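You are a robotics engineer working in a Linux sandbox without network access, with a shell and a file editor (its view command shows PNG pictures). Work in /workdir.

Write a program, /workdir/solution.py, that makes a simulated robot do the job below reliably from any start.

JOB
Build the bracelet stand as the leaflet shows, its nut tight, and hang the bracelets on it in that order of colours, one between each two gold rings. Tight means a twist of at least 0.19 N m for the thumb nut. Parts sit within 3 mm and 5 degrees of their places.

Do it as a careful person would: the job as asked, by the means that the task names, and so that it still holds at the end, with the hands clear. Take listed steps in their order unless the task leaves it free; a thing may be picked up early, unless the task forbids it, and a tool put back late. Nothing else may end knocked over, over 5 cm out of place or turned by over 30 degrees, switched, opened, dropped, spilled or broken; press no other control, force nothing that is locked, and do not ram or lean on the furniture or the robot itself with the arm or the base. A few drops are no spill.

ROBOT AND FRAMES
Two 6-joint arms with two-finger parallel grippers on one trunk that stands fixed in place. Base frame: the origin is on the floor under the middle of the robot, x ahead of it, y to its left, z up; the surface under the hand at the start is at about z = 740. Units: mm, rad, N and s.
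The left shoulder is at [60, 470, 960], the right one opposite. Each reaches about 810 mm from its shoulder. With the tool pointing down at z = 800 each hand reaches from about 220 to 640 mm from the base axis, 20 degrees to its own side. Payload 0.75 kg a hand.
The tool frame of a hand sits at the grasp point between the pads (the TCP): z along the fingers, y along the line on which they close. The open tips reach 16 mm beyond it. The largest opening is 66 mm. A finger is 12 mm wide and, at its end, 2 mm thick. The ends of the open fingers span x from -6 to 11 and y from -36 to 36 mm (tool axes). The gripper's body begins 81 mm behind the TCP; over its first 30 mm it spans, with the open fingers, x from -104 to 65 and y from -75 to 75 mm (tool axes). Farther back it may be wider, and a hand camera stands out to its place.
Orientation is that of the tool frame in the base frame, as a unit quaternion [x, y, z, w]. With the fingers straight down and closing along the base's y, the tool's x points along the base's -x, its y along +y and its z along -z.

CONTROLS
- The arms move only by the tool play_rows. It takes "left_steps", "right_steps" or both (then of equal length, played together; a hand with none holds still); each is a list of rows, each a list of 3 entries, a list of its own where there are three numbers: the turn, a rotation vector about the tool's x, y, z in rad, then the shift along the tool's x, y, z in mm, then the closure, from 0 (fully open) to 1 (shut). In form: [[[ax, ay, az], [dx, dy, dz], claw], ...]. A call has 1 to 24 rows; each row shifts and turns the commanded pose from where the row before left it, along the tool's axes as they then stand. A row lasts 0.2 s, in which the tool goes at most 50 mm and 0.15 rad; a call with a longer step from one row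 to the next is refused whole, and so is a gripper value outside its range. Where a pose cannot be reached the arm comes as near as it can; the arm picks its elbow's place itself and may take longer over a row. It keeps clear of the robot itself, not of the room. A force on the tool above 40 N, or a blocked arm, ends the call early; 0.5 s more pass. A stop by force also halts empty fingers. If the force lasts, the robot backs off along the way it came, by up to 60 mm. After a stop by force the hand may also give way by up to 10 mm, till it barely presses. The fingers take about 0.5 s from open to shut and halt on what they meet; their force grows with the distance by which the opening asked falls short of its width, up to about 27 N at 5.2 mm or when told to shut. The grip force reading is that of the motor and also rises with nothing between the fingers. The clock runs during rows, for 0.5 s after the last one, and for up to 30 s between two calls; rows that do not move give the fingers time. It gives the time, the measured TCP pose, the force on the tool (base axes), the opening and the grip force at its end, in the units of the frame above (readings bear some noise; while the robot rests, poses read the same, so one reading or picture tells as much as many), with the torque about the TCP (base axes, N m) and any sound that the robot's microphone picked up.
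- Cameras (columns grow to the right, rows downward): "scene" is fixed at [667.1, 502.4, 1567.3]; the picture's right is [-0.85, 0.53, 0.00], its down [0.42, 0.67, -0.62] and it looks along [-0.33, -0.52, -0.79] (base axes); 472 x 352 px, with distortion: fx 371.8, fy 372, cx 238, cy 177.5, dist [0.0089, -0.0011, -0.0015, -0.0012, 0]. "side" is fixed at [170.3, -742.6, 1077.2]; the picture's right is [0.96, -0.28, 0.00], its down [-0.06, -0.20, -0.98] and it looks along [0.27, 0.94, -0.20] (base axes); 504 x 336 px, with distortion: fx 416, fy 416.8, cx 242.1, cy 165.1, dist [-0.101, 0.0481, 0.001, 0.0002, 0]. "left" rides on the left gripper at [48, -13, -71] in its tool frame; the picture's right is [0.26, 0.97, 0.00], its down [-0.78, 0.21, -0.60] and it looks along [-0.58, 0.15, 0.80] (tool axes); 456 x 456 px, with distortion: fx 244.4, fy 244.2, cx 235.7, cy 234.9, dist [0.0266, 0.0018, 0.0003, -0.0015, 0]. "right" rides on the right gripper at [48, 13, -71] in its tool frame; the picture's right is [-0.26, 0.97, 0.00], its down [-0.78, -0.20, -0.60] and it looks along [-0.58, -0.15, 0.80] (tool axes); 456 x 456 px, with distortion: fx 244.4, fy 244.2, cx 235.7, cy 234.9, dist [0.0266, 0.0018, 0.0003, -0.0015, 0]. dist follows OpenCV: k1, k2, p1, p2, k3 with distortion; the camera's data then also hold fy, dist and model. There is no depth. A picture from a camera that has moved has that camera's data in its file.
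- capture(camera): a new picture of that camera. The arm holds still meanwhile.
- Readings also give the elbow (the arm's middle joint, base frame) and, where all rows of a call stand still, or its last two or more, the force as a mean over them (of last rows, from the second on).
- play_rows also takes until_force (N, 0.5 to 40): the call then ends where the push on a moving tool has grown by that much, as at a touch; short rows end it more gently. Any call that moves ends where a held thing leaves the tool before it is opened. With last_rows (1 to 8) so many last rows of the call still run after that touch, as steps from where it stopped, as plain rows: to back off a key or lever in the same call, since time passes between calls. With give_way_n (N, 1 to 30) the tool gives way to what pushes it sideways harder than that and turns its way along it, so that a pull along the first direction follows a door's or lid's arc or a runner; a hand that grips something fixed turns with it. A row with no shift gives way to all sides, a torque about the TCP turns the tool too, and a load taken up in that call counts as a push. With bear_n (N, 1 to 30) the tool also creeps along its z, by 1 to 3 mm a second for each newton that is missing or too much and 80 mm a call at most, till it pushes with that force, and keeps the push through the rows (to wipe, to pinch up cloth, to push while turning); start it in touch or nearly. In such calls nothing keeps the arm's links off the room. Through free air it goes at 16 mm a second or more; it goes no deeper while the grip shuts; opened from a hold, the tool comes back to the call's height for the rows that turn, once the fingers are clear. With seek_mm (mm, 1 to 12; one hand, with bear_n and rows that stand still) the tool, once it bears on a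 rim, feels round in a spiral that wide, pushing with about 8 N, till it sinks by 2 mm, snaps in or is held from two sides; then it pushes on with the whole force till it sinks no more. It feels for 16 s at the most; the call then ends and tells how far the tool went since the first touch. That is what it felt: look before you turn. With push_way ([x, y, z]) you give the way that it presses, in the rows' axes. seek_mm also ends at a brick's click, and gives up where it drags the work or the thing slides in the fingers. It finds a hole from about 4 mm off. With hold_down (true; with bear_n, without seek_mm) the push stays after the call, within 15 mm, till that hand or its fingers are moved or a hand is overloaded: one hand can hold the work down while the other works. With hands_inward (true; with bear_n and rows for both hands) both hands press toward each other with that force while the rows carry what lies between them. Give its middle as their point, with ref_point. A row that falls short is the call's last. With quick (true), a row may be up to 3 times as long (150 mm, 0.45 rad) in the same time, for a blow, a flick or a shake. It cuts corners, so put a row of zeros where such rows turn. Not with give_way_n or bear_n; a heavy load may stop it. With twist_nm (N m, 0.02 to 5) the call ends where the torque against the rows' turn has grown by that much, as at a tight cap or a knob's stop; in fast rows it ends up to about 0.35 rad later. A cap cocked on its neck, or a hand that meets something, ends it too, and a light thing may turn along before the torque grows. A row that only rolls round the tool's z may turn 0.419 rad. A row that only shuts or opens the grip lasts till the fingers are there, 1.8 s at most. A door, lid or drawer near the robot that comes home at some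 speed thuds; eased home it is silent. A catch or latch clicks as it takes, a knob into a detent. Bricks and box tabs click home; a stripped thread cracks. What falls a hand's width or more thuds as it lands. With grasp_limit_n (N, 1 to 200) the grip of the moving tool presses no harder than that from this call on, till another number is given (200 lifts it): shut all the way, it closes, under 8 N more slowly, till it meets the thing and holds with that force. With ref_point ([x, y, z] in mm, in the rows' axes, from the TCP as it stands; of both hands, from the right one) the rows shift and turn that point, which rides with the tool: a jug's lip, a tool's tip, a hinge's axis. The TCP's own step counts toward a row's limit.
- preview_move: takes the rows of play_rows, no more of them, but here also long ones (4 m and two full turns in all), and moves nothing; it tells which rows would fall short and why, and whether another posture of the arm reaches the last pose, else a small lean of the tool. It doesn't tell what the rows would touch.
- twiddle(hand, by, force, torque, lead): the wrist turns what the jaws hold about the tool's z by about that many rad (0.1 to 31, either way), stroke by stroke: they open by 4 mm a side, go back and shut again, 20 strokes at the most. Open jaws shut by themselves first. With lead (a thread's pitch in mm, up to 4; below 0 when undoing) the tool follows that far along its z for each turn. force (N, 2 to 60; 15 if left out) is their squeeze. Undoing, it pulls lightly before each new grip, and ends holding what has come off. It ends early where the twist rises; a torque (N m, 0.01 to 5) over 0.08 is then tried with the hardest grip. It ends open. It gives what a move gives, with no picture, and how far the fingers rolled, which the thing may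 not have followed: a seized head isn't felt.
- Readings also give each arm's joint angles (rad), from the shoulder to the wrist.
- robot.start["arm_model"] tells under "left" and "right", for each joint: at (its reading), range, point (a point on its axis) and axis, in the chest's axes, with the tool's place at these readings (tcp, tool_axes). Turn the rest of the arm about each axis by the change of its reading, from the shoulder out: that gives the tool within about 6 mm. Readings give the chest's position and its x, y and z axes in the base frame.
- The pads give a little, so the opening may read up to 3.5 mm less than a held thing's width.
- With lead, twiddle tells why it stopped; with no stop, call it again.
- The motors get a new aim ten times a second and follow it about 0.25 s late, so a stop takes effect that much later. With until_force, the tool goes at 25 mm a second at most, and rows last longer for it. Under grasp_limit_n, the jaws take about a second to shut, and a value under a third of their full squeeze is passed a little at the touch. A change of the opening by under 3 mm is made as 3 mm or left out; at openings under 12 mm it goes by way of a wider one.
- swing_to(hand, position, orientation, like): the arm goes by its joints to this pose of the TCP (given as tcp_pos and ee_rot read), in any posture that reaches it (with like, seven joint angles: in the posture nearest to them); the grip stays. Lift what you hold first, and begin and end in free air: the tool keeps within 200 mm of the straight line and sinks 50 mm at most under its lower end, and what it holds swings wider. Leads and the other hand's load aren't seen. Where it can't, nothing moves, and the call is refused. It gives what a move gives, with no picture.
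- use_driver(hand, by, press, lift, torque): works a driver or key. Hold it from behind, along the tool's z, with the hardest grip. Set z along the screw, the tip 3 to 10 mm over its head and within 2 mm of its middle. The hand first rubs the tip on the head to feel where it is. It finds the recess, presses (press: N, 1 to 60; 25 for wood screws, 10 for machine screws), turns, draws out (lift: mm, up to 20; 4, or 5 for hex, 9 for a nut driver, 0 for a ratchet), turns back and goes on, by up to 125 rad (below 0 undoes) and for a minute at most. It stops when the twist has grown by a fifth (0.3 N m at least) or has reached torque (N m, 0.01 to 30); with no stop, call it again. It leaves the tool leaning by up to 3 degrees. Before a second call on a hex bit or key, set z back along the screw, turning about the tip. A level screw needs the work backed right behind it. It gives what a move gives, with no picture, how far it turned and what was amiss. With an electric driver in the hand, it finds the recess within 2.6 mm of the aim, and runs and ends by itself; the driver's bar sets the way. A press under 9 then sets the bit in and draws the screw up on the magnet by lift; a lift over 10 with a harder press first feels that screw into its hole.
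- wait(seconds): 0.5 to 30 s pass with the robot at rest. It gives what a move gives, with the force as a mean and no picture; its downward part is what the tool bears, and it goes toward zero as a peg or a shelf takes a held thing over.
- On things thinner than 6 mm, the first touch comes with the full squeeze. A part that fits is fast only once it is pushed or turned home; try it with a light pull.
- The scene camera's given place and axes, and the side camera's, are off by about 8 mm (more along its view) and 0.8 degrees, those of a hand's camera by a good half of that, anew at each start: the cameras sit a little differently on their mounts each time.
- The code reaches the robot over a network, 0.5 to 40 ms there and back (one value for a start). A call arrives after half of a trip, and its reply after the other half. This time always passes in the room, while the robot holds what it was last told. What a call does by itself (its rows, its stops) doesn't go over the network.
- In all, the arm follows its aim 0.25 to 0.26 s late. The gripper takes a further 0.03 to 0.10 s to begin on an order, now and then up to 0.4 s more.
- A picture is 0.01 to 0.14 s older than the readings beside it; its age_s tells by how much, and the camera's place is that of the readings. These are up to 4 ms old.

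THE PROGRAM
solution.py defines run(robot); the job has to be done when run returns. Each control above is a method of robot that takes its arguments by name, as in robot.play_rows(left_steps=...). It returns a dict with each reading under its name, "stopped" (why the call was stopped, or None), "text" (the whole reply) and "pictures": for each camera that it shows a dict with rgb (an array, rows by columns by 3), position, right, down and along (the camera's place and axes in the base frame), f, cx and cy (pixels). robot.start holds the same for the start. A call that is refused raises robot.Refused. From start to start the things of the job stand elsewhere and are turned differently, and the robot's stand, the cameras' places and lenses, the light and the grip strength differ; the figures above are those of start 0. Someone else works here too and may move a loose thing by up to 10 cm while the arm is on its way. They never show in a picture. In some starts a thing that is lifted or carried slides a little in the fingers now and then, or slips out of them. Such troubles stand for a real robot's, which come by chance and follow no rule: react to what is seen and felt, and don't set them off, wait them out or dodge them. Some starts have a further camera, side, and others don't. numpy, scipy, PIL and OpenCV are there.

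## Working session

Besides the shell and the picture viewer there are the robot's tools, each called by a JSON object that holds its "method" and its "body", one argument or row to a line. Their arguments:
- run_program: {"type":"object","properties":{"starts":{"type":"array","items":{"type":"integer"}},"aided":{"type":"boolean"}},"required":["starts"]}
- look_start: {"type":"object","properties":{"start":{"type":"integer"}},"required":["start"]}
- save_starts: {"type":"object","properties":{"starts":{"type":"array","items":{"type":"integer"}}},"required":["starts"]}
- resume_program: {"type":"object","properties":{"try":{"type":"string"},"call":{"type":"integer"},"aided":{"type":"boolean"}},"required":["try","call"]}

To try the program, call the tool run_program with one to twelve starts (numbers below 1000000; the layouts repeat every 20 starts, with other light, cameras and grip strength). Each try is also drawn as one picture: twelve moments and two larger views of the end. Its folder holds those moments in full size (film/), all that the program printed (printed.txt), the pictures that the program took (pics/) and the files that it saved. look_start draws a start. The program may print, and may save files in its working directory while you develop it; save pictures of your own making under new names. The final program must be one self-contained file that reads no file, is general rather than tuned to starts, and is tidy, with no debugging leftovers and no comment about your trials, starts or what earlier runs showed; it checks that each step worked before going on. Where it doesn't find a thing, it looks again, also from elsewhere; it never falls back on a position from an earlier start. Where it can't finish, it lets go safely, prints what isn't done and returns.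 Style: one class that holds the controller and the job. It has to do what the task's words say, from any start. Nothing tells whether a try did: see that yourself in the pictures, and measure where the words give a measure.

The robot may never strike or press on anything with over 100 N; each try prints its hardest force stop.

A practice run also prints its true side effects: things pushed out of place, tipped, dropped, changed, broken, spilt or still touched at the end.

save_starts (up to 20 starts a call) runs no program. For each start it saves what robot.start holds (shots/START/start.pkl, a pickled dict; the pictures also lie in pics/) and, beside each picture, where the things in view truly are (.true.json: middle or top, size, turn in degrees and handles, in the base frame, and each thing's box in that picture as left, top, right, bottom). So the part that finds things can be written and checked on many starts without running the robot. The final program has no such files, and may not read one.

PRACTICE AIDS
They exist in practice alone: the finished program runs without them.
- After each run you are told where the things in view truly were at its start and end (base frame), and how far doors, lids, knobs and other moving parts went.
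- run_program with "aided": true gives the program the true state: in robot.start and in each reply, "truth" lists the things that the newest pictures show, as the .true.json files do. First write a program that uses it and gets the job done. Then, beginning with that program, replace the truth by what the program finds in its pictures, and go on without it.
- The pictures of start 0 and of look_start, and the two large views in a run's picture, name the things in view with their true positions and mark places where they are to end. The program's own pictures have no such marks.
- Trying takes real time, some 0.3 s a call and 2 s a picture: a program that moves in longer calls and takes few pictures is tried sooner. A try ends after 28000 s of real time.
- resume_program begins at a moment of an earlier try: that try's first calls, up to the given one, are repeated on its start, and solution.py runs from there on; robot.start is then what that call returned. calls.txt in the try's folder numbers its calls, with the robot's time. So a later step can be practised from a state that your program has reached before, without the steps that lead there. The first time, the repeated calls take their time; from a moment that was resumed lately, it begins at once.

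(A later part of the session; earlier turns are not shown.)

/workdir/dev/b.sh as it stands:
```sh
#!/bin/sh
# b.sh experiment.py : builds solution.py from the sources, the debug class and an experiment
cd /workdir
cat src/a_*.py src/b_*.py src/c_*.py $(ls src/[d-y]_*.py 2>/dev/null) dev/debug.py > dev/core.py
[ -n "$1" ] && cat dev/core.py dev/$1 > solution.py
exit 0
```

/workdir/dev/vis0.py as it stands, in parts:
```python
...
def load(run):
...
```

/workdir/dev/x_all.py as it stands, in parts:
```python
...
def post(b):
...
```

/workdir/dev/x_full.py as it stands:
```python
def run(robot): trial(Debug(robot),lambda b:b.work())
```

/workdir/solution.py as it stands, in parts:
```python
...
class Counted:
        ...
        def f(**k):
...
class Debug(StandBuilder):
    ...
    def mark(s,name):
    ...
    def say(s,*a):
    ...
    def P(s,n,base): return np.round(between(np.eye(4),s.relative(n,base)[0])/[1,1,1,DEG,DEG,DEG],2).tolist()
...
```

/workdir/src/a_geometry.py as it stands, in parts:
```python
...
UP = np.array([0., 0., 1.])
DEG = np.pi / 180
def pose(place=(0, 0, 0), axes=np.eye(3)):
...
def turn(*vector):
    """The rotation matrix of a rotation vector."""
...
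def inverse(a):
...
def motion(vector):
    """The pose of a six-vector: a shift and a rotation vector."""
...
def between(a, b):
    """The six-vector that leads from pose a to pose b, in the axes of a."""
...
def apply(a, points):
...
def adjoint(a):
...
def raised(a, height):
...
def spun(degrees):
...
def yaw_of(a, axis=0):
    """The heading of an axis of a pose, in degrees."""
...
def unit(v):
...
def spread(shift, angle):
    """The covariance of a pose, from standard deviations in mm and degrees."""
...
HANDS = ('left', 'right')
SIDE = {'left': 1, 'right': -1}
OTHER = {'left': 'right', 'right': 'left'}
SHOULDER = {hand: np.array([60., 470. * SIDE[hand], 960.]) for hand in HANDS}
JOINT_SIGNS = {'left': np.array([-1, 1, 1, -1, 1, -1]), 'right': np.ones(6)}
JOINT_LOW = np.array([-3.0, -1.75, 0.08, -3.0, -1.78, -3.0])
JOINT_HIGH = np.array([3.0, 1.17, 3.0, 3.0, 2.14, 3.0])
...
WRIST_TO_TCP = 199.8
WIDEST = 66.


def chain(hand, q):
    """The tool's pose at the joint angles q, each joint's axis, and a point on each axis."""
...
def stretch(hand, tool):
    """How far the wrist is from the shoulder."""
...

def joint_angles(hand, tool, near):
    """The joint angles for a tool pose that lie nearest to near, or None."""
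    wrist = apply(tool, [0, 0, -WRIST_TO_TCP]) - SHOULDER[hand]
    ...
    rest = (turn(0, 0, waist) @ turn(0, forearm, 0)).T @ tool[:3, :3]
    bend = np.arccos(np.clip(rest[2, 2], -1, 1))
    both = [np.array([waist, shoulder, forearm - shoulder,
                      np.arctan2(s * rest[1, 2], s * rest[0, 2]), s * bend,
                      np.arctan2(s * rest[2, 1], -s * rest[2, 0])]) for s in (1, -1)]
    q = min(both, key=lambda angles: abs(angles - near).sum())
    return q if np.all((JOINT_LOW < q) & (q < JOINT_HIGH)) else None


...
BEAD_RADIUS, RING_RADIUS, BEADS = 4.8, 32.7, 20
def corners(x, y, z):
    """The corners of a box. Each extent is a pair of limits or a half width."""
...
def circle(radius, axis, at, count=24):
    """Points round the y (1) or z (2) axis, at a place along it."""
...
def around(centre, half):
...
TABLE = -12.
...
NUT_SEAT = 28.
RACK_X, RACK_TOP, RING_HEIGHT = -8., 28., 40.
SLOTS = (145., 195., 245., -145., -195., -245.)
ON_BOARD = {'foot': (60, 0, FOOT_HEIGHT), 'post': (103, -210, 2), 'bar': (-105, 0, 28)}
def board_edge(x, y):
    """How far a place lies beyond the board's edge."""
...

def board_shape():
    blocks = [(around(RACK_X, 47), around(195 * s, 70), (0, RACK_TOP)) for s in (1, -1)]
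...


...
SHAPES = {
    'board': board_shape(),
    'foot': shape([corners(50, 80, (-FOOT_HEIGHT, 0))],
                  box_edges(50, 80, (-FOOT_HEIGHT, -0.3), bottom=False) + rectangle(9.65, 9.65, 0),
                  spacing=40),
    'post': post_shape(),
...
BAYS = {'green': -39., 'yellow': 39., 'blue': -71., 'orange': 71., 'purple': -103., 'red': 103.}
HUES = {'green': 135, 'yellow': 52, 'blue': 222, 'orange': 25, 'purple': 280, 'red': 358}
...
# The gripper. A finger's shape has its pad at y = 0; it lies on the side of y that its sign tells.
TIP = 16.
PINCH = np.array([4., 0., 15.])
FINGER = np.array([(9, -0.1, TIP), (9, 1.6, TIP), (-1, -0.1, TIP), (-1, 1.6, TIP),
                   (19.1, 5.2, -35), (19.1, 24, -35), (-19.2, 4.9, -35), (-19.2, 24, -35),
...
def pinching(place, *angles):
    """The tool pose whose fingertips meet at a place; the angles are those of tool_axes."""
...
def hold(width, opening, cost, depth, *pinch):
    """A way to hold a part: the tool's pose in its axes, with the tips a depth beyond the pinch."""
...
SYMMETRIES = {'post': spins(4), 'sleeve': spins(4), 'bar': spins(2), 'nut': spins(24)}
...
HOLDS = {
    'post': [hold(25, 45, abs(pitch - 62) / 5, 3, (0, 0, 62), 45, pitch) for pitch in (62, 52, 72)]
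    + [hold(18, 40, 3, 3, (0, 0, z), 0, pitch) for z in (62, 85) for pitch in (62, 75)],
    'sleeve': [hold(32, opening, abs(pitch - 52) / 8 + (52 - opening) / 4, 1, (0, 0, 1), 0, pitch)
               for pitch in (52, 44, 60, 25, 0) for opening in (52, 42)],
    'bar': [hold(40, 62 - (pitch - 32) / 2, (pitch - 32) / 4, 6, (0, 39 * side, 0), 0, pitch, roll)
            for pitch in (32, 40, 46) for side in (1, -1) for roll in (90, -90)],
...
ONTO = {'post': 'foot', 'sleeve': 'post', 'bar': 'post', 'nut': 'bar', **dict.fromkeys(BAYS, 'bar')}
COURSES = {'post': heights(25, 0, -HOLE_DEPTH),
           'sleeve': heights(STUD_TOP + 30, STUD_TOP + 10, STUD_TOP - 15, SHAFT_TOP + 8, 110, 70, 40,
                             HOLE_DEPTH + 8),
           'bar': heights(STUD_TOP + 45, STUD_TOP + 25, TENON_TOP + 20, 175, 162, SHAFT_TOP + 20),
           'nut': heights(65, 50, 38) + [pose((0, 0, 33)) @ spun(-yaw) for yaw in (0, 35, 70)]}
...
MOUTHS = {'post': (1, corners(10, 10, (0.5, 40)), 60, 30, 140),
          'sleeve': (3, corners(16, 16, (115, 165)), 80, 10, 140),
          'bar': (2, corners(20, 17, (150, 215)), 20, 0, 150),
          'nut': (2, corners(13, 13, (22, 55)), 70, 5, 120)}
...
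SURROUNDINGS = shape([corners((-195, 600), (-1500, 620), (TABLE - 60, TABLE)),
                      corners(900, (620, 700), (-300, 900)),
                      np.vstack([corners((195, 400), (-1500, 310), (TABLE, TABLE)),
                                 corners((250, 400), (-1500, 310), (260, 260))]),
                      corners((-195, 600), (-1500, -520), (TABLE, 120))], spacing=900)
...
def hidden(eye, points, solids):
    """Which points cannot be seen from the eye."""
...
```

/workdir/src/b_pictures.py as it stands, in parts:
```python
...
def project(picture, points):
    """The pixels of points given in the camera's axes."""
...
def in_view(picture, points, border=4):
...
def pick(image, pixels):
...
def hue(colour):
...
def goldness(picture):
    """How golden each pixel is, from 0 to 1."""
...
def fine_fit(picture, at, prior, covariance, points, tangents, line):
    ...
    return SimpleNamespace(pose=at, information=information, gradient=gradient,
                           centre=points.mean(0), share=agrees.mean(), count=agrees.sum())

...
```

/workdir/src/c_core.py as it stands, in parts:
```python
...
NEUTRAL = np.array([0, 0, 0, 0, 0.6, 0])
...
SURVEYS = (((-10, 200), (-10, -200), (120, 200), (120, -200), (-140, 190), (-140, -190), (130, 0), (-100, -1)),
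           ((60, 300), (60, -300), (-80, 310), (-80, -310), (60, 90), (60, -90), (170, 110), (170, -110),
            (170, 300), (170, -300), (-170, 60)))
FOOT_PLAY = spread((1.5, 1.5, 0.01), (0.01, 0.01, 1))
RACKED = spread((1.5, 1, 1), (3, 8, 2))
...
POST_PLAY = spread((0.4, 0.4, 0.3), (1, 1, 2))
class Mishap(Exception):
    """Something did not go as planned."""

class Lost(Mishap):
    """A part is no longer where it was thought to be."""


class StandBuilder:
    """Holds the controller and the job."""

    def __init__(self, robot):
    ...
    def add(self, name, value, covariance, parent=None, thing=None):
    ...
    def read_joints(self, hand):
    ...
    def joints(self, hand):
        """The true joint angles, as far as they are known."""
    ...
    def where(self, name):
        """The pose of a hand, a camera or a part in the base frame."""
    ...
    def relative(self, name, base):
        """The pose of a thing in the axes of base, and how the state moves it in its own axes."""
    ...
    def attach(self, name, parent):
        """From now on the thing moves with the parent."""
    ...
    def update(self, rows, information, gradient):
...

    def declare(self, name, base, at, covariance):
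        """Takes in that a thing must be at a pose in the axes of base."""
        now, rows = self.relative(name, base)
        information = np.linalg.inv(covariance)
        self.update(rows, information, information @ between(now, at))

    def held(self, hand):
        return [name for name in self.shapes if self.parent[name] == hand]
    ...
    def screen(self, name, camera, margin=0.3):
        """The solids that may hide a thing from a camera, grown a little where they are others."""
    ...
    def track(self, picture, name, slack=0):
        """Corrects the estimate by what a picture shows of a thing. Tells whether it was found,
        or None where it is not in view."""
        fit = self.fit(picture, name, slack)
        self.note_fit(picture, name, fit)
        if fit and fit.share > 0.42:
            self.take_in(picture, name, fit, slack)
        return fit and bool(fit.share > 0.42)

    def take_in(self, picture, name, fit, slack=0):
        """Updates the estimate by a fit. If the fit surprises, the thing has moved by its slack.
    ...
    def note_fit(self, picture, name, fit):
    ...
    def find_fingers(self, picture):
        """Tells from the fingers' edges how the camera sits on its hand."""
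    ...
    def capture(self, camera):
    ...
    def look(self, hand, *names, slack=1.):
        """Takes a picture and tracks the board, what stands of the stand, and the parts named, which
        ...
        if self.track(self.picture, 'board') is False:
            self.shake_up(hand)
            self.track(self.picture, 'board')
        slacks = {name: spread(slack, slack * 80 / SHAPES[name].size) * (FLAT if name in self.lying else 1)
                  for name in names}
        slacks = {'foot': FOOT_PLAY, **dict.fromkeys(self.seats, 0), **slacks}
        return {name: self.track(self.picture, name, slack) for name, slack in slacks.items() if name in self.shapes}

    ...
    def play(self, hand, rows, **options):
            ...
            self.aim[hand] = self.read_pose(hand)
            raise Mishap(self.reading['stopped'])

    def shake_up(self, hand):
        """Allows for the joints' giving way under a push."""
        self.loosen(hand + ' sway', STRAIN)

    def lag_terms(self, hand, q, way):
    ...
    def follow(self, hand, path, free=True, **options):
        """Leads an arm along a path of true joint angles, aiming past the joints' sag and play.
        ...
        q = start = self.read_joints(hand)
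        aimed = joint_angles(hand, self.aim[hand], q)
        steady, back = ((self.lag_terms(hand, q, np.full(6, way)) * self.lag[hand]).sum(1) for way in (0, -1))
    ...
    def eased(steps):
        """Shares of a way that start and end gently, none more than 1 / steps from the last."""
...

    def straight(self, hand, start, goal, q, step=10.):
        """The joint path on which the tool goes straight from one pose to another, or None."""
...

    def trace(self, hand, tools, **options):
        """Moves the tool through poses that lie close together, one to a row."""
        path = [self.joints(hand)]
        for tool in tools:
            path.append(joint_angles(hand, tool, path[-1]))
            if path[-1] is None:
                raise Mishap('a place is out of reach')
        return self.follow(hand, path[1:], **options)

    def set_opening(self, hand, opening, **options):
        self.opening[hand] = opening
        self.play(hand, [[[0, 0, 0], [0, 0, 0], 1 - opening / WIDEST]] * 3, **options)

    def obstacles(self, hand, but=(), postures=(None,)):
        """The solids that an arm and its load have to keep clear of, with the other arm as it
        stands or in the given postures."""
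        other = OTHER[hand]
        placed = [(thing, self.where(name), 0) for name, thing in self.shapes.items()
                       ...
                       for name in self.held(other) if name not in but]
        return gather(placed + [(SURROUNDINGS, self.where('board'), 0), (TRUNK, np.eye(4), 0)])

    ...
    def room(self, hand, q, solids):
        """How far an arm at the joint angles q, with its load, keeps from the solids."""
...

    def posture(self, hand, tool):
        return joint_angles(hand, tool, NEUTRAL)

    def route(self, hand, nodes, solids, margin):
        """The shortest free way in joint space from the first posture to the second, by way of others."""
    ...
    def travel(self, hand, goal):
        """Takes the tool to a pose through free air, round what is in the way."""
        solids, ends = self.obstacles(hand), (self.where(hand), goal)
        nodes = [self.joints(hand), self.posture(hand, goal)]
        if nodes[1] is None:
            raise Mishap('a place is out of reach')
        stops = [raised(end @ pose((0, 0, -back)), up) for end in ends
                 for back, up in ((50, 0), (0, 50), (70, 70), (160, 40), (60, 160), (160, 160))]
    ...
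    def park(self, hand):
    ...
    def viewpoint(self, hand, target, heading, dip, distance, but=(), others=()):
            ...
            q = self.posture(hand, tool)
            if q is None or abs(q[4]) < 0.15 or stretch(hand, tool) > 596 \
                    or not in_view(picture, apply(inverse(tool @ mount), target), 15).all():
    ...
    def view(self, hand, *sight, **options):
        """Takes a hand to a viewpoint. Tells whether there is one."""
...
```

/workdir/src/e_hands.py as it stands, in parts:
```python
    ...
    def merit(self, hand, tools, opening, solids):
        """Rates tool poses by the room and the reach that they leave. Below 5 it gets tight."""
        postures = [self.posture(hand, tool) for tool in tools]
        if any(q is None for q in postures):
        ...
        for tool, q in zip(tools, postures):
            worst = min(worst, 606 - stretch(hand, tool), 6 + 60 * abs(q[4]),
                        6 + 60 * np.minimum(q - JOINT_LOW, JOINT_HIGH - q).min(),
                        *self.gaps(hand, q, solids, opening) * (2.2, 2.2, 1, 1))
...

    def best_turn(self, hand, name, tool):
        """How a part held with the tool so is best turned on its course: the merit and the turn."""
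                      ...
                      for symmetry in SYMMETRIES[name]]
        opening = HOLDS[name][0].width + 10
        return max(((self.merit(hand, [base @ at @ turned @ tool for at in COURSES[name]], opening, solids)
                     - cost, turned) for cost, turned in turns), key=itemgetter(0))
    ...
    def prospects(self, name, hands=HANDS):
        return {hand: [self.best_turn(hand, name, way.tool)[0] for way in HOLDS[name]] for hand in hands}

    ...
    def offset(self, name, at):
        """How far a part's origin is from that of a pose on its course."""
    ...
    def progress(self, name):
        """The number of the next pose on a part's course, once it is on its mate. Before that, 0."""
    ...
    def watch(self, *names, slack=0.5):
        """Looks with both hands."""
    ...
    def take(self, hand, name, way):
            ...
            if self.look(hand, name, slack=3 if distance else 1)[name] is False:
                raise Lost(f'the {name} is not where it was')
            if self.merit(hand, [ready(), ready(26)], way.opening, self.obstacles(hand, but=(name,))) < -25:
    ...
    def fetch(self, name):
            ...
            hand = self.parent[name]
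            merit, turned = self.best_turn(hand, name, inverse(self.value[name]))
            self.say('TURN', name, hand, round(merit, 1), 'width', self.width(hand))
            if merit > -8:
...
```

```bash
cd /workdir; cp -r src src_030; python - <<'E'
import re
def sub(p,a,b,n=1):
    s=open(p).read(); assert s.count(a)>=1,(p,a); 
    if n==1: assert s.count(a)==1,(p,a,s.count(a))
    open(p,'w').write(s.replace(a,b))
g='src/a_geometry.py'
sub(g,"JOINT_LOW = np.array([-3.0, -1.75, 0.08, -3.0, -1.78, -3.0])","JOINT_LOW = np.array([-3.0, -1.75, 0.08, -3.0, 0.15, -3.0])")
sub(g,'''def joint_angles(hand, tool, near):
    """The joint angles for a tool pose that lie nearest to near, or None."""''','''def joint_angles(hand, tool):
    """The joint angles for a tool pose, or None. The wrist always bends the same way, because the
    arm cannot be led through the posture in which it is straight."""''')
sub(g,'''    bend = np.arccos(np.clip(rest[2, 2], -1, 1))
    both = [np.array([waist, shoulder, forearm - shoulder,
                      np.arctan2(s * rest[1, 2], s * rest[0, 2]), s * bend,
                      np.arctan2(s * rest[2, 1], -s * rest[2, 0])]) for s in (1, -1)]
    q = min(both, key=lambda angles: abs(angles - near).sum())
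    return q if np.all((JOINT_LOW < q) & (q < JOINT_HIGH)) else None
''','''    q = np.array([waist, shoulder, forearm - shoulder, np.arctan2(rest[1, 2], rest[0, 2]),
                  np.arccos(np.clip(rest[2, 2], -1, 1)), np.arctan2(rest[2, 1], -rest[2, 0])])
    return q if np.all((JOINT_LOW < q) & (q < JOINT_HIGH)) else None


def reaching(hand, tool):
    """Joint angles that bring the fingertips to their place in a tool pose. Where the arm is a
    little too short for it, the tool leans."""
    for _ in range(3):
        wrist = -PINCH - WRIST_TO_TCP * UP
        lever = np.cross(wrist, unit(apply(inverse(tool), SHOULDER[hand]) - PINCH - wrist))
        angle = np.clip((stretch(hand, tool) - 602) / (norm(lever) + 1), 0, 3 * DEG)
        tool = tool @ pose(PINCH, turn(*unit(lever) * angle)) @ pose(-PINCH)
    q = joint_angles(hand, tool)
    if q is None:
        raise Mishap('a place is out of reach')
    return q
''')
sub(g,"TIP = 16.\nPINCH = np.array([4., 0., 15.])\n","TIP = 16.\n")
sub(g,"WIDEST = 66.\n","WIDEST = 66.\nPINCH = np.array([4., 0., 15.])\n")
sub(g,'''def board_shape():''','''def resting_poses(x, y, half, yaws):
    """How a small square part may lie near a place, each way with its covariance: flat on the board,
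    flat on the table, or leaning from the board's edge down to the table."""
    beyond = board_edge(x, y)
    outward = np.array([np.sign(x), 0, 0] if beyond == abs(x) - 140 else [0, np.sign(y), 0])
    edge = pose((x, y, 0) - beyond * outward, np.c_[outward, np.cross(UP, outward), UP])
    for yaw in yaws:
        reach = half * (abs(np.cos(yaw * DEG)) + abs(np.sin(yaw * DEG)))
        ways = [(-out, 8, 0) for out in range(3, 300, 9)]
        ways += [(reach + out, 8 + TABLE, 0) for out in range(3, 300, 9)]
        ways += [(-TABLE / np.tan(tilt) - reach * np.cos(tilt) + 8 * np.sin(tilt),
                  TABLE + reach * np.sin(tilt) + 8 * np.cos(tilt), tilt)
                 for tilt in np.array([19, 25, 32, 40]) * DEG]
        for out, z, tilt in ways:
            if abs(out - beyond) < 12:
                doubt = spread((1.5, 5, 0.7), (3, 3, 7)) if tilt else spread((3, 5, 0.3), (0.3, 0.3, 7))
                axes = adjoint(spun(-yaw))
                yield edge @ pose((out, 0, z), turn(0, tilt, 0)) @ spun(yaw), axes @ doubt @ axes.T


def board_shape():''')
sub(g,'''               for pitch in (52, 44, 60, 25, 0) for opening in (52, 42)],''','''               for pitch in (52, 44, 60, 25, 0) for opening in (52, 42)]
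    + [hold(6.4, 17, 2, 0, (0, 12.8 * side, 3), 0, pitch) for pitch in (0, 15) for side in (1, -1)],''')

c='src/c_core.py'
sub(c,'''class Lost(Mishap):
    """A part is no longer where it was thought to be."""
''','''class Lost(Mishap):
    """A thing is no longer where it was thought to be."""

    def __init__(self, name):
        super().__init__(f'the {name} is not where it was')
        self.name = name
''')
sub(c,'''    def declare(self, name, base, at, covariance):
        """Takes in that a thing must be at a pose in the axes of base."""
        now, rows = self.relative(name, base)
        information = np.linalg.inv(covariance)
        self.update(rows, information, information @ between(now, at))

''','')
sub(c,'''        """Corrects the estimate by what a picture shows of a thing. Tells whether it was found,
        or None where it is not in view."""
        fit = self.fit(picture, name, slack)
        self.note_fit(picture, name, fit)
        if fit and fit.share > 0.42:
            self.take_in(picture, name, fit, slack)
        return fit and bool(fit.share > 0.42)
''','''        """Corrects the estimate by what a picture shows of a thing. Tells whether it is there,
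        or None where the picture shows too little."""
        fit = self.fit(picture, name, slack)
        self.note_fit(picture, name, fit)
        if fit and fit.share > 0.42:
            self.take_in(picture, name, fit, slack)
            return True
        return False if fit and fit.points * (0.52 - fit.share) > 10 else None
''')
sub('src/b_pictures.py',"share=agrees.mean(), count=agrees.sum())","share=agrees.mean(), count=agrees.sum(), points=len(points))")
sub(c,'''            self.shake_up(hand)
            self.track(self.picture, 'board')
''','''            self.shake_up(hand)
            if self.track(self.picture, 'board') is False:
                raise Lost('board')
        if self.track(self.picture, 'foot', FOOT_PLAY) is False:
            raise Lost('foot')
''')
sub(c,"slacks = {'foot': FOOT_PLAY, **dict.fromkeys(self.seats, 0), **slacks}","slacks = {**dict.fromkeys(self.seats, 0), **slacks}")
sub(c,'''            raise Mishap(self.reading['stopped'])
''','''            raise Mishap(self.reading['stopped'])
        if 'out of reach' in self.reading['text']:
            q = self.read_joints(hand)
            self.aim[hand] = chain(hand, q - (self.lag_terms(hand, q, np.zeros(6)) * self.lag[hand]).sum(1))[0]
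            raise Mishap('the arm fell short')
''')
sub(c,"aimed = joint_angles(hand, self.aim[hand], q)","aimed = joint_angles(hand, self.aim[hand])")
s=open(c).read()
a=s.index("    def straight(self"); b=s.index("    def set_opening")
s=s[:a]+'''    def trace(self, hand, tools, **options):
        """Moves the tool through poses that lie close together, one to a row."""
        path = [reaching(hand, tool) for tool in tools]
        if abs(np.diff([self.joints(hand)] + path, axis=0)).max() > 0.6:
            raise Mishap('a joint is at its limit')
        return self.follow(hand, path, **options)

    def move(self, hand, *goals, step=10., **options):
        """Moves the tool on straight lines through poses."""
        tools = []
        for start, goal in zip((self.where(hand),) + goals, goals):
            way = between(start, goal)
            tools += [start @ motion(way * share)
                      for share in self.eased(max(norm(way[:3]), 250 * norm(way[3:])) / step)]
        return self.trace(hand, tools, **options)

'''+s[b:]
s=s.replace('''    def posture(self, hand, tool):
        return joint_angles(hand, tool, NEUTRAL)

''','')
s=s.replace('''        nodes = [self.joints(hand), self.posture(hand, goal)]
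        if nodes[1] is None:
            raise Mishap('a place is out of reach')
''','''        nodes = [self.joints(hand), reaching(hand, goal)]
''')
s=s.replace("self.posture(","joint_angles(").replace("abs(q[4]) < 0.15 or ","q[4] < 0.25 or ")
s=s.replace("(SURROUNDINGS, self.where('board'), 0)","(SURROUNDINGS, self.site, 0)")
open(c,'w').write(s)
E
cat > src/d_find.py <<'E'

    # ------------------------------------------------------------ finding

    def discover(self, picture, name, parent, guesses, least):
        """Tries a thing at each guess, a pose with its covariance, and keeps the best fit, if its
        share is above least. If there is none, nothing changes."""
        before = dict(self.value), dict(self.parent), dict(self.slot), dict(self.shapes), self.covariance.copy()
        fits = []
        for guess in guesses:
            self.add(name, *guess, parent, SHAPES[name])
            fits.append((guess, self.fit(picture, name, 0)))
        self.value, self.parent, self.slot, self.shapes, self.covariance = before
        self.dbg = sorted([(round(float(f.share * f.count ** 0.3),2),round(float(f.share),2),round(f.count),g[0][:3,3].round().tolist()) for g,f in fits if f])[::-1]
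        fits = [(guess, fit) for guess, fit in fits if fit and fit.share > least and fit.count > 16]
        if fits:
            (guess, doubt), fit = max(fits, key=lambda pair: pair[1].share * pair[1].count ** 0.3)
            self.add(name, guess, 4 * doubt, parent, SHAPES[name])
            self.take_in(picture, name, fit)
            self.track(picture, name)
            self.say('FOUND', name, self.P(name, parent), self.dbg[:2])
        return bool(fits)

    def find_base(self, name, near):
        """Looks for the board or the foot near a pose, with the scene camera."""
        doubt = spread((35, 35, 1), (0.05, 0.05, 3)) if name == 'board' else spread((20, 20, 0.2), (0.1, 0.1, 10))
        steps = range(-100, 101, 50 if name == 'board' else 33)
        for yaws in ((0,), (-10, 10), (-30, 30), (-20, 20, -55, 55)):
            guesses = [(near @ pose((x, y, 0)) @ spun(yaw), doubt) for x, y, yaw in product(steps, steps, yaws)]
            if self.discover(self.capture('scene'), name, self.parent.get(name), guesses, 0.55):
                return
            for hand in HANDS:
                if 'board' in self.shapes and not any(map(self.progress, self.held(hand))):
                    self.park(hand)
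        raise Mishap(f'the {name} is nowhere to be seen')

    def gold_spots(self, picture, name):
        """The places on and round the board where a picture shows gold that is nothing known."""
        x, y = np.mgrid[-200:220:3., -420:420:3.]
        camera = self.where(picture['camera'])
        places = apply(self.where('board'), np.stack([x, y, np.interp(board_edge(x, y), (0, 25), (13, 1))], -1))
        seen = apply(inverse(camera), places)
        gold = pick(goldness(picture).astype(np.float32), project(picture, seen)) * in_view(picture, seen)
        some = gold > 0.1
        solids = self.screen(name, picture['camera'], margin=3)
        gold[some] *= ~hidden(camera[:3, 3], places[some], solids)
        gold[abs(board_edge(x, y)) < 7] *= 0.5
        gold = cv2.GaussianBlur(gold, (0, 0), 3.5)
        peaks = np.argwhere((gold == cv2.dilate(gold, np.ones((9, 9)))) & (gold > 0.12))
        return [(x[i, j], y[i, j]) for i, j in sorted(peaks, key=lambda ij: -gold[tuple(ij)])[:4]]

    def spot(self, picture, name):
        """Looks for the sleeve or the nut in a picture."""
        self.shapes.pop(name, None)
        half, yaws = (16, range(0, 90, 18)) if name == 'sleeve' else (11, [0])
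        guesses = [guess for x, y in self.gold_spots(picture, name) for guess in resting_poses(x, y, half, yaws)]
        found = self.discover(picture, name, 'board', guesses, 0.45)
        self.lying.discard(name)
        if found and self.value[name][2, 2] > np.cos(2 * DEG):
            self.lying.add(name)
        return found

    def scan(self, x, y):
        """Looks down on a place on the board with the nearer hand. Tells whether that can be done."""
        hand = 'left' if y >= 0 else 'right'
        target = apply(self.where('board'), corners(around(x, 55), around(y, 90), (30, 30))[::2])
        if abs(y) < 120:
            self.park(OTHER[hand])
        if not self.view(hand, target, -15 * SIDE[hand], 70, 260, but=self.shapes):
            return False
        self.look(hand)
        return True

    def search(self, name):
        """Looks for a loose part, first round its last place, then all over the board."""
        self.shapes.pop(name, None)
        last = self.relative(name, 'board')[0][:2, 3] if name in self.value else np.zeros(2)
        for places in ([last], *SURVEYS):
            for place in sorted(places, key=lambda xy: norm(xy - last)):
                if self.scan(*place) and self.spot(self.picture, name):
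                    return
        raise Mishap(f'the {name} is nowhere to be seen')

    def inspect(self, name):
        """Takes a closer look at how a small part lies."""
        place = self.where(name)[:3, 3]
        hand = 'left' if self.value[name][1, 3] > -40 else 'right'
        self.park(OTHER[hand])
        if self.view(hand, place + corners(14, 14, (8, 8)), -30 * SIDE[hand], 55, 150, but=(name,)):
            self.look(hand)
            if not self.spot(self.picture, name):
                self.search(name)

    def slot_colour(self, y):
        """The colour of the bracelet in a slot, as the latest picture shows it, or None."""
        camera = self.where(self.picture['camera'])
        ring = circle(RING_RADIUS, 1, 0, 60)
        beads = apply(self.where('board'), ring[ring[:, 2] > 5] + (RACK_X, y, RING_HEIGHT))
        seen = apply(inverse(camera), beads)
        clear = in_view(self.picture, seen) & ~hidden(camera[:3, 3], beads, self.screen(None, self.picture['camera']))
        if clear.sum() < 12:
            return None
        return np.median(pick(self.picture['rgb'], project(self.picture, seen[None, clear]))[0], axis=0)

    def survey(self):
        """Finds the board and everything on it, and gets to know the arms on the way."""
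        for hand in HANDS:
            self.find_fingers(dict(self.robot.start['pictures'][hand], camera=hand + ' camera'))
        self.find_base('board', pose((490, 40, 740 - TABLE)))
        self.site = self.where('board')
        for name, place in ON_BOARD.items():
            self.add(name, pose(place), spread((1, 1, 0.2), (0.3, 0.3, 1)), 'board', SHAPES[name])
        for name, y in zip(BAYS, SLOTS):
            self.add(name, pose((RACK_X, y, RING_HEIGHT)), RACKED, 'board', SHAPES[name])
        for hand in HANDS:
            self.park(hand)
            self.look(hand)
        for name in BAYS:
            self.shapes.pop(name)
        colours = {y: [] for y in SLOTS}
        for count, place in enumerate(SURVEYS[0] + SURVEYS[1]):
            missing = [name for name in ('sleeve', 'nut') if name not in self.shapes]
            if count >= 4 and not missing and all(colours.values()):
                break
            if self.scan(*place):
                for name in missing:
                    self.spot(self.picture, name)
                for y, seen in colours.items():
                    seen += [colour for colour in [self.slot_colour(y)] if colour is not None]
        self.site = self.where('board')
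        if not all(colours.values()):
            raise Mishap('the bracelets cannot all be seen')
        hues = np.array([hue(np.median(colours[y], axis=0)) for y in SLOTS])
        self.say('HUES', hues.round())
        misfit = abs((hues[:, None] - list(HUES.values()) + 180) % 360 - 180)
        for y, index in zip(SLOTS, linear_sum_assignment(misfit ** 2)[1]):
            name = list(HUES)[index]
            self.add(name, pose((RACK_X, y, RING_HEIGHT)), RACKED, 'board', SHAPES[name])
E
python - <<'E'
def sub(p,a,b):
    s=open(p).read(); assert s.count(a)==1,(p,a,s.count(a)); open(p,'w').write(s.replace(a,b))
e='/workdir/src/e_hands.py'
sub(e,"postures = [self.posture(hand, tool) for tool in tools]","postures = [joint_angles(hand, tool) for tool in tools]")
sub(e,"worst = min(worst, 606 - stretch(hand, tool), 6 + 60 * abs(q[4]),\n","worst = min(worst, 606 - stretch(hand, tool),\n")
sub(e,'''    def best_turn(self, hand, name, tool):''','''    def best_turn(self, hand, name, tool, width):''')
sub(e,'''        opening = HOLDS[name][0].width + 10
        return max(((self.merit(hand, [base @ at @ turned @ tool for at in COURSES[name]], opening, solids)''','''        return max(((self.merit(hand, [base @ at @ turned @ tool for at in COURSES[name]], width + 10, solids)''')
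sub(e,"self.best_turn(hand, name, way.tool)[0]","self.best_turn(hand, name, way.tool, way.width)[0]")
sub(e,"raise Lost(f'the {name} is not where it was')","raise Lost(name)")
sub(e,'''            merit, turned = self.best_turn(hand, name, inverse(self.value[name]))
''','''            if self.progress(name):
                now = self.relative(name, ONTO[name])[0]
                merit, turned = 0, min(SYMMETRIES[name], key=lambda spin: norm(between(spin, now)[3:]))
            else:
                merit, turned = self.best_turn(hand, name, inverse(self.value[name]), self.width(hand))
''')
E
cat > src/f_job.py <<'E'

    # ------------------------------------------------------------ the steps

    def insert(self, hand, name, tool, mouth):
        """Feels a held part into its mate with light, circling touches. At the mouth the two just meet."""
        def above(height, aside=(0, 0)):
            return tool(pose((*aside, height)) @ mouth)

        for attempt in range(10):
            for _ in range(4):
                self.move(hand, above(8), step=4, free=not self.touching[hand])
                self.watch(name)
                self.move(hand, above(3.5), step=3)
                self.watch(name)
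                if norm(self.offset(name, mouth)[:2]) < 1.3:
                    break
            self.say('HOVER', name, self.P(name, ONTO[name]))
            aside = self.random.normal(size=2) * 0.1 * attempt
            spiral = [above(2.5 - 0.4 * k, aside + 0.12 * k * turn(0, 0, 0.9 * k)[0, :2]) for k in range(17)]
            self.trace(hand, spiral + [above(-5, aside)], free=False)
            self.watch(name)
            self.say('PECK', name, self.P(name, ONTO[name]))
            if self.offset(name, mouth)[2] < -2.2:
                return
        raise Mishap(f'the {name} does not go in')

    def observe(self, hand, name, tools):
        """Has the free hand watch from the side where a part meets its mate, clear of the poses
        through which the working hand will go."""
        _, target, widest, dip, distance = MOUTHS[name]
        heading = SIDE[hand] * np.clip(90 + SIDE[hand] * yaw_of(tools[0], 2), 20, widest)
        if not self.view(OTHER[hand], apply(self.where(ONTO[name]), target), heading, dip, distance,
                         but=(name, 'post', 'bar'), others=tools):
            self.park(OTHER[hand])
            self.say('NO OBSERVER')
        self.say('OBSERVER', self.where(OTHER[hand])[:3, 3], self.where(OTHER[hand])[:3, 2] * 10)

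    def bring(self, name):
        """Fetches a part and starts it onto its mate, while the free hand watches from the side.

        Gives the hand, and the function for the tool's poses."""
        hand, tool = self.fetch(name)
        course, mouth = COURSES[name], MOUTHS[name][0]
        started = self.progress(name)
        if not started:
            self.travel(hand, tool(course[0]))
            self.look(hand, name, slack=3)
        self.observe(hand, name, [tool(at) for at in course[mouth:] + course[:mouth]])
        self.watch(name, slack=3)
        if not started:
            for at in course[1:mouth]:
                self.move(hand, tool(at), step=5)
                self.watch(name)
            self.insert(hand, name, tool, course[mouth])
        return hand, tool

    def mount(self, name):
        """Puts the post into the foot, or the sleeve or the bar onto the post."""
        hand, tool = self.bring(name)
        seat = COURSES[name][-1]
        for at in COURSES[name][self.progress(name):-1]:
            self.move(hand, tool(at), step=5, free=False)
            self.watch(name)
        for push in (1, 2, 3, 3):
            self.move(hand, tool(raised(seat, -push)), step=4, free=False)
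            self.watch(name)
            self.say('SEAT', name, self.P(name, ONTO[name]))
            if self.offset(name, seat)[2] < 2:
                break
        self.release(hand, name, ONTO[name])
        self.watch(name)
        self.withdraw(hand)
        self.watch(name)
        self.say('LEFT', name, self.P(name, ONTO[name]))
        if norm(self.offset(name, seat)) > 3.5:
            raise Mishap(f'the {name} does not sit in its place')
        self.settle(name)

    def settle(self, name):
        """From now on a part is known to be in its seat, but for the play of the joints."""
        rest = COURSES[name][-1]
        self.add(name, rest, POST_PLAY if name == 'post' else spread(0.4, 1), ONTO[name])
        if name == 'post':
            self.seats = {'post': (rest, POST_PLAY)}
        if name == 'bar':
            lever = adjoint(inverse(rest))
            self.seats = {'bar': (self.seats['post'][0] @ rest, lever @ POST_PLAY @ lever.T),
                          'post': (inverse(rest), spread((0.5, 0.5, 0.1), (0.1, 0.1, 2)))}
            self.attach('sleeve', 'foot')
            self.add('bar', *self.seats['bar'], 'foot')
            self.add('post', *self.seats['post'], 'bar')

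    def start_nut(self, name):
        """Sets the nut on its stud and gives it a first turn."""
        hand, tool = self.bring(name)
        self.trace(hand, [tool(pose((0, 0, 32.5)) @ spun(-70 * share)) for share in self.eased(9)], free=False)
        self.watch(name)
        self.release(hand, name, 'bar')
        self.withdraw(hand)
        self.watch(name)
        self.say('LEFT', name, self.P(name, ONTO[name]))
        if not self.progress(name):
            raise Mishap('the nut is not on its stud')

    def nut_tool(self, yaw, pitch):
        """The tool pose with the fingertips a little past the middle of the nut on its stud."""
        return pose(self.where('nut')[:3, 3]) @ pinching((0, 0, 2.5), yaw, pitch) @ pose((0, 0, 5))

    def attend_nut(self):
        """Puts the hand that can turn farthest round the nut, and has the other watch.

        Gives that hand, the first and the last yaw of its clockwise stroke, and its pitch."""
        strokes = []
        for hand, pitch in product(HANDS, (50, 56, 62)):
            solids, first = self.obstacles(hand, but=('nut', 'post'), postures=()), None
            for yaw in range(130, -131, -5):
                if self.merit(hand, [self.nut_tool(yaw, pitch)], 44, solids) < 3:
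                    first = None
                else:
                    first = yaw if first is None else first
                    strokes.append((hand, first, yaw, pitch))
        if not strokes:
            raise Mishap('no hand can get at the nut')
        hand, first, last, pitch = max(strokes, key=lambda s: min(s[1] - s[2], 115) - s[3] / 2)
        self.say('STROKE', hand, first, last, pitch)
        tools = [self.nut_tool(first + (last - first) * share, pitch) for share in (0.5, 0, 0.25, 0.75, 1)]
        self.observe(hand, 'nut', tools)
        self.set_opening(hand, 44)
        self.travel(hand, tools[0] @ pose((0, 0, -40)))
        for distance in (20, 0):
            self.watch('nut')
            self.move(hand, self.nut_tool((first + last) / 2, pitch) @ pose((0, 0, -distance)), step=6)
        return hand, first, last, pitch

    def swing(self, hand, yaw, pitch, **options):
        """Turns a hand about the nut."""
        along = self.where(hand)[:3, 2]
        now = np.array([np.arctan2(along[1], along[0]), np.arccos(-along[2])]) / DEG
        way = (yaw, pitch) - now
        self.trace(hand, [self.nut_tool(*now + way * share) for share in self.eased(norm(way) / 7.5)], **options)

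    def grip_nut(self, hand, yaw, pitch):
        """Swings the open fingers round the nut to a yaw, and shuts them."""
        height = max(self.value['nut'][2, 3] - 0.2, NUT_SEAT)
        self.add('nut', pose((0, 0, height)), spread((0.6, 0.6, 0.3), 1), 'bar')
        self.swing(hand, yaw, pitch)
        self.look(OTHER[hand], 'nut', slack=0.5)
        self.close_in(hand, 'nut', lambda: self.nut_tool(yaw, pitch))
        self.set_opening(hand, 0)

    def let_nut_go(self, hand):
        self.set_opening(hand, 44)
        self.shake_up(hand)

    def tighten(self, name):
        """Turns the nut stroke by stroke till it is down and resists, then as hard as the grip allows."""
        hand, first, last, pitch = self.attend_nut()
        for _ in range(int(3000 / (first - last)) + 4):
            self.grip_nut(hand, first, pitch)
            down, width = self.value[name][2, 3] < NUT_SEAT + 1, self.width(hand)
            try:
                self.swing(hand, last, pitch, free=False, twist_nm=0.16)
                resists = self.width(hand) < width - 2
            except Mishap as stop:
                resists = 'torque' in str(stop)
            self.say('stroke', self.P(name, 'bar')[:3], self.P('bar', 'foot'), self.width(hand), self.reading[hand + '_moment'], down, resists)
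            self.let_nut_go(hand)
            if down and resists:
                break
        else:
            raise Mishap('the nut is not tight')
        self.grip_nut(hand, first, pitch)
        m0 = self.reading[hand + '_moment']
        self.swing(hand, first - 30, pitch, free=False)
        self.say('SQUEEZE', m0, self.reading[hand + '_moment'], self.width(hand), self.reading[hand + '_finger_force'])
        self.let_nut_go(hand)
        self.straighten(hand, (first + last) / 2, pitch)

    def askew(self):
        """How far the stand leans or is twisted within the play of its joints. 1 is too much."""
        error = between(self.seats['bar'][0], self.value['bar'])
        return max(norm(error[:2]) / 1.8, abs(error[5]) / DEG / 2.5)

    def straighten(self, hand, yaw, pitch):
        """Sets the stand upright and square by its nut, round which the open fingers are."""
        for _ in range(5):
            self.watch('nut')
            self.say('ASKEW', self.P('bar', 'foot'))
            if self.askew() < 1:
                break
            self.grip_nut(hand, yaw, pitch)
            for _ in range(3):
                self.watch('nut')
                if self.askew() > 0.4:
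                    upright = self.where('foot') @ self.seats['bar'][0]
                    self.move(hand, upright @ self.relative(hand, 'bar')[0], step=2, free=False)
            self.let_nut_go(hand)
        self.withdraw(hand)

    def hang(self, name):
        hand, tool = self.fetch(name)
        course = COURSES[name]
        started = self.progress(name)
        if not started:
            self.travel(hand, tool(course[0]))
        for at in course[max(started, 1):-1]:
            self.look(hand, name, slack=2)
            self.move(hand, tool(at), step=6)
        self.close_in(hand, name, lambda: tool(course[-2]))
        self.move(hand, tool(course[-1]), step=3, free=False)
        self.look(hand, name, slack=2)
        self.release(hand, name, 'bar')
        self.withdraw(hand)
        seen = self.look(hand, name, slack=3)[name]
        self.say('HUNG', name, seen, self.offset(name, course[-1]), self.P('bar', 'foot'))
        if not seen or norm(self.offset(name, course[-1])) > 3:
            raise Mishap(f'the {name} bracelet does not hang in its place')

    def check(self, _):
        """Looks the finished stand over from both sides, and puts right what has shifted."""
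        for hand in HANDS:
            self.view(hand, apply(self.where('bar'), corners(10, 110, 30)), -45 * SIDE[hand], 25, 260, but=self.shapes)
        self.watch(*BAYS, slack=2)
        self.watch(*BAYS)
        self.say('CHECK', self.P('bar', 'foot'), [self.offset(name, COURSES[name][-1]) for name in BAYS])
        for name in BAYS:
            if norm(self.offset(name, COURSES[name][-1])) > 3:
                self.hang(name)
        if self.askew() > 1:
            hand, first, last, pitch = self.attend_nut()
            self.straighten(hand, (first + last) / 2, pitch)

    def work(self):
        self.survey()
        self.mark('survey')
        self.steps()

    def clear_off(self, hand):
        """Opens an empty hand and draws it back from whatever is near."""
        self.set_opening(hand, min(max(self.opening[hand], self.width(hand) + 20), WIDEST))
        if self.room(hand, self.joints(hand), self.obstacles(hand)) < 15:
            with suppress(Mishap):
                self.withdraw(hand)

    def recover(self, name, trouble):
        """Finds out where a part is after a mishap, and gets the empty hands clear."""
        holder = self.parent.get(name)
        if holder in HANDS and self.width(holder) < 3:
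            self.attach(name, 'board')
            self.shapes.pop(name)
        for hand in HANDS:
            if not self.held(hand):
                self.clear_off(hand)
        if isinstance(trouble, Lost) and trouble.name in ('board', 'foot'):
            self.find_base(trouble.name, self.value[trouble.name])
        elif isinstance(trouble, Lost):
            self.shapes.pop(name)

    def steps(self):
        steps = [(self.mount, 'post'), (self.mount, 'sleeve'), (self.mount, 'bar'), (self.start_nut, 'nut'),
                 (self.tighten, 'nut'), *[(self.hang, name) for name in BAYS], (self.check, 'foot')]
        for step, name in steps[len(self.done):]:
            for attempt in range(5):
                try:
                    if name not in self.shapes:
                        self.search(name)
                    step(name)
                    break
                except Mishap as trouble:
                    self.say('TROUBLE', name, trouble, [f.name + ':' + str(f.lineno) for f in traceback.extract_tb(trouble.__traceback__)][1:])
                    self.mark(f'trouble_{name}{attempt}')
                    if attempt == 4:
                        raise
                    self.recover(name, trouble)
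            self.done.append(name)
            self.mark(name + str(len(self.done)))
        for hand in HANDS:
            self.park(hand)
E
dev/b.sh x_full.py; grep -n "posture(\|straight(" src/*.py; python -m pyflakes solution.py 2>&1 | head
```

```text
python3.13: No module named pyflakes
```

```bash
cd /workdir; dev/b.sh x_full.py; python -c "import ast;ast.parse(open('solution.py').read())"; grep -n "self.posture\|self.straight(" solution.py; wc -l src/*.py; tail -5 src/f_job.py; ls dev/f1.py dev/x_all.py; sed -n 1,40p dev/f3.py | cut -c1-200
```

```text
  460 src/a_geometry.py
  174 src/b_pictures.py
  483 src/c_core.py
  137 src/d_find.py
  185 src/e_hands.py
  278 src/f_job.py
 1717 total
                    self.recover(name, trouble)
            self.done.append(name)
            self.mark(name + str(len(self.done)))
        for hand in HANDS:
            self.park(hand)
dev/f1.py
dev/x_all.py
from core import *
import vis0,fit0,sys
st,Q=vis0.load('004_start3')
b=Debug(SimpleNamespace(start=st)); b.keep=False
for p in Q:
    for o in p['truth'] or []: b.truth[o['name']]=o
b.cheat(); snaps=[]
for h in HANDS: b.find_fingers(dict(st['pictures'][h],camera=h+' camera'))
for i,p in enumerate(Q):
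    h=p['h']; b.robot.play_rows=lambda **k:p['read']; StandBuilder.play(b,h,[]); pic=dict(p,camera=h+' camera'); b.fits=[]
    for n in ('board','foot','post','bar','sleeve','nut'): b.track(pic,n)
    pickle.dump(({k:v for k,v in pic.items() if k not in('strength','linear')},b.state(),[]),open('/tmp/s3_%02d.pkl'%i,'wb'))
    for n in ('blue','red','green','yellow','purple','orange'):
        at=b.relative(n,pic['camera'])[0]; P=b.visible_contour(pic,n,at,b.screen(n,pic['camera']))[0]
        if len(P)>70: snaps.append((at[2,3],i,n,len(P),project(pic,at[:3,3])))
snaps.sort(key=lambda s:-s[3]/s[0]); ims=[]
for z,i,n,c,u in snaps[:8]:
    print(z,i,n,c); ims.append(cv2.resize(cv2.getRectSubPix(Q[i]['rgb'],(200,200),tuple(map(float,u))),None,fx=2,fy=2,interpolation=cv2.INTER_CUBIC))
fit0.sheet(ims,4)
for N,R,r in [(17,32.5,5),(18,32.5,5),(19,32.5,5),(20,32.5,5),(21,32.5,5),(22,32.5,4.8),(20,32.5,4.7),(20,33,4.8)]:
    import core; core.BEAD_RADIUS=r; sh=[]
    for z,i,n,c,u in snaps[:10]:
        bb,pic=restore('/tmp/s3_%02d.pkl'%i); bb.shapes[n]=shape(beads=circle(R,1,0,N)); f=bb.fit(pic,n,spread(1,3)); sh.append(f.share)
    print(N,R,r,np.round(sh,2).tolist())
```

```bash
cd /workdir; head -c 1500 all_true.txt; cat > dev/dry.py <<'E'
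import sys,json,glob
exec(open('/workdir/dev/core.py').read())
LAY={0:(26,289,8,131),}
def truth(s):
    T={}
    for f in glob.glob(f'/workdir/shots/{s}/**/*.true.json',recursive=True):
        d=json.load(open(f)); d=d if isinstance(d,list) else d.get('things',d)
        for o in d: T[o['name']]=o
    return T
print(truth(2).get('square sleeve'))
E
python dev/dry.py; ls shots/2 shots/2/* | head -20
```

```text
--- 0 [272.9, 94.2, 1065.8] [326.7, -132.2, 1008.0] [-0.0, 0.1, 960.0] ['scene', 'right', 'left', 'side'] [ 667.1  502.4 1567.3] 371.8 244.4 (456, 456, 3) (352, 472, 3)
    bead bracelet [427.0, -210.0, 792.0] [75.0, 75.0, 10.0] -171.0 90 [754.0, 829.0]
    bead bracelet [427.0, -160.0, 792.0] [75.0, 75.0, 10.0] -171.0 90 [754.0, 829.0]
    bead bracelet [427.0, -110.0, 792.0] [75.0, 75.0, 10.0] -171.0 90 [754.0, 829.0]
    bead bracelet [427.0, 180.0, 792.0] [75.0, 75.0, 10.0] -171.0 90 [754.0, 829.0]
    bead bracelet [427.0, 230.0, 792.0] [75.0, 75.0, 10.0] -171.0 90 [754.0, 829.0]
    bead bracelet [427.0, 280.0, 792.0] [75.0, 75.0, 10.0] -171.0 90 [754.0, 829.0]
    bracelet board [435.0, 35.0, 761.0] [580.0, 280.0, 42.0] -90.0 0 [740.0, 782.0]
    bracelet stand leaflet [714.0, -20.0, 873.0] [420.0, 193.0, 265.0] -85.0 0 [740.0, 1005.0]
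    marble foot [495.0, 35.0, 765.0] [160.0, 100.0, 26.0] -90.0 0 [752.0, 778.0]
    square post [538.0, -175.0, 846.0] [18.0, 18.0, 185.0] -90.0 0 [754.0, 939.0]
    square sleeve [461.0, 324.0, 760.0] [32.0, 32.0, 16.0] 131.0 0 [752.0, 768.0]
    thumb nut [535.0, 260.0, 760.0] [27.0, 26.0, 16.0] 90.0 0 [752.0, 768.0]
    velvet bar [330.0, 35.0, 780.0] [260.0, 40.0, 40.0] -90.0 0 [760.0, 800.0]
--- 1 [279.2, 71.9, 1048.6] [328.7, -127.1, 1047.9] [-0.1, 0.0, 959.9] ['scene', 'right', 'left', 'side'] [ 378.  -484.  1555.4] 409.3 244.4 (456, 456, 3) (352, 472, 3)
    bead bracelet [527.0, -210.0, 792.0] [75.0, 75.0, 10.0] -178.0 90 [754.{'name': 'square sleeve', 'centre': [390.0, 336.0, 756.0], 'size': [32.0, 32.0, 16.0], 'yaw': -38.0, 'tilt': 22, 'foot_top_z': [740.0, 772.0], 'box': [364, 177, 394, 210]}
shots/2/start.pkl

shots/2:
pics
start.pkl

shots/2/pics:
000_left.json
000_left.png
000_left.true.json
000_right.json
000_right.png
000_right.true.json
000_scene.json
000_scene.png
000_scene.true.json
000_side.json
000_side.png
000_side.true.json
```

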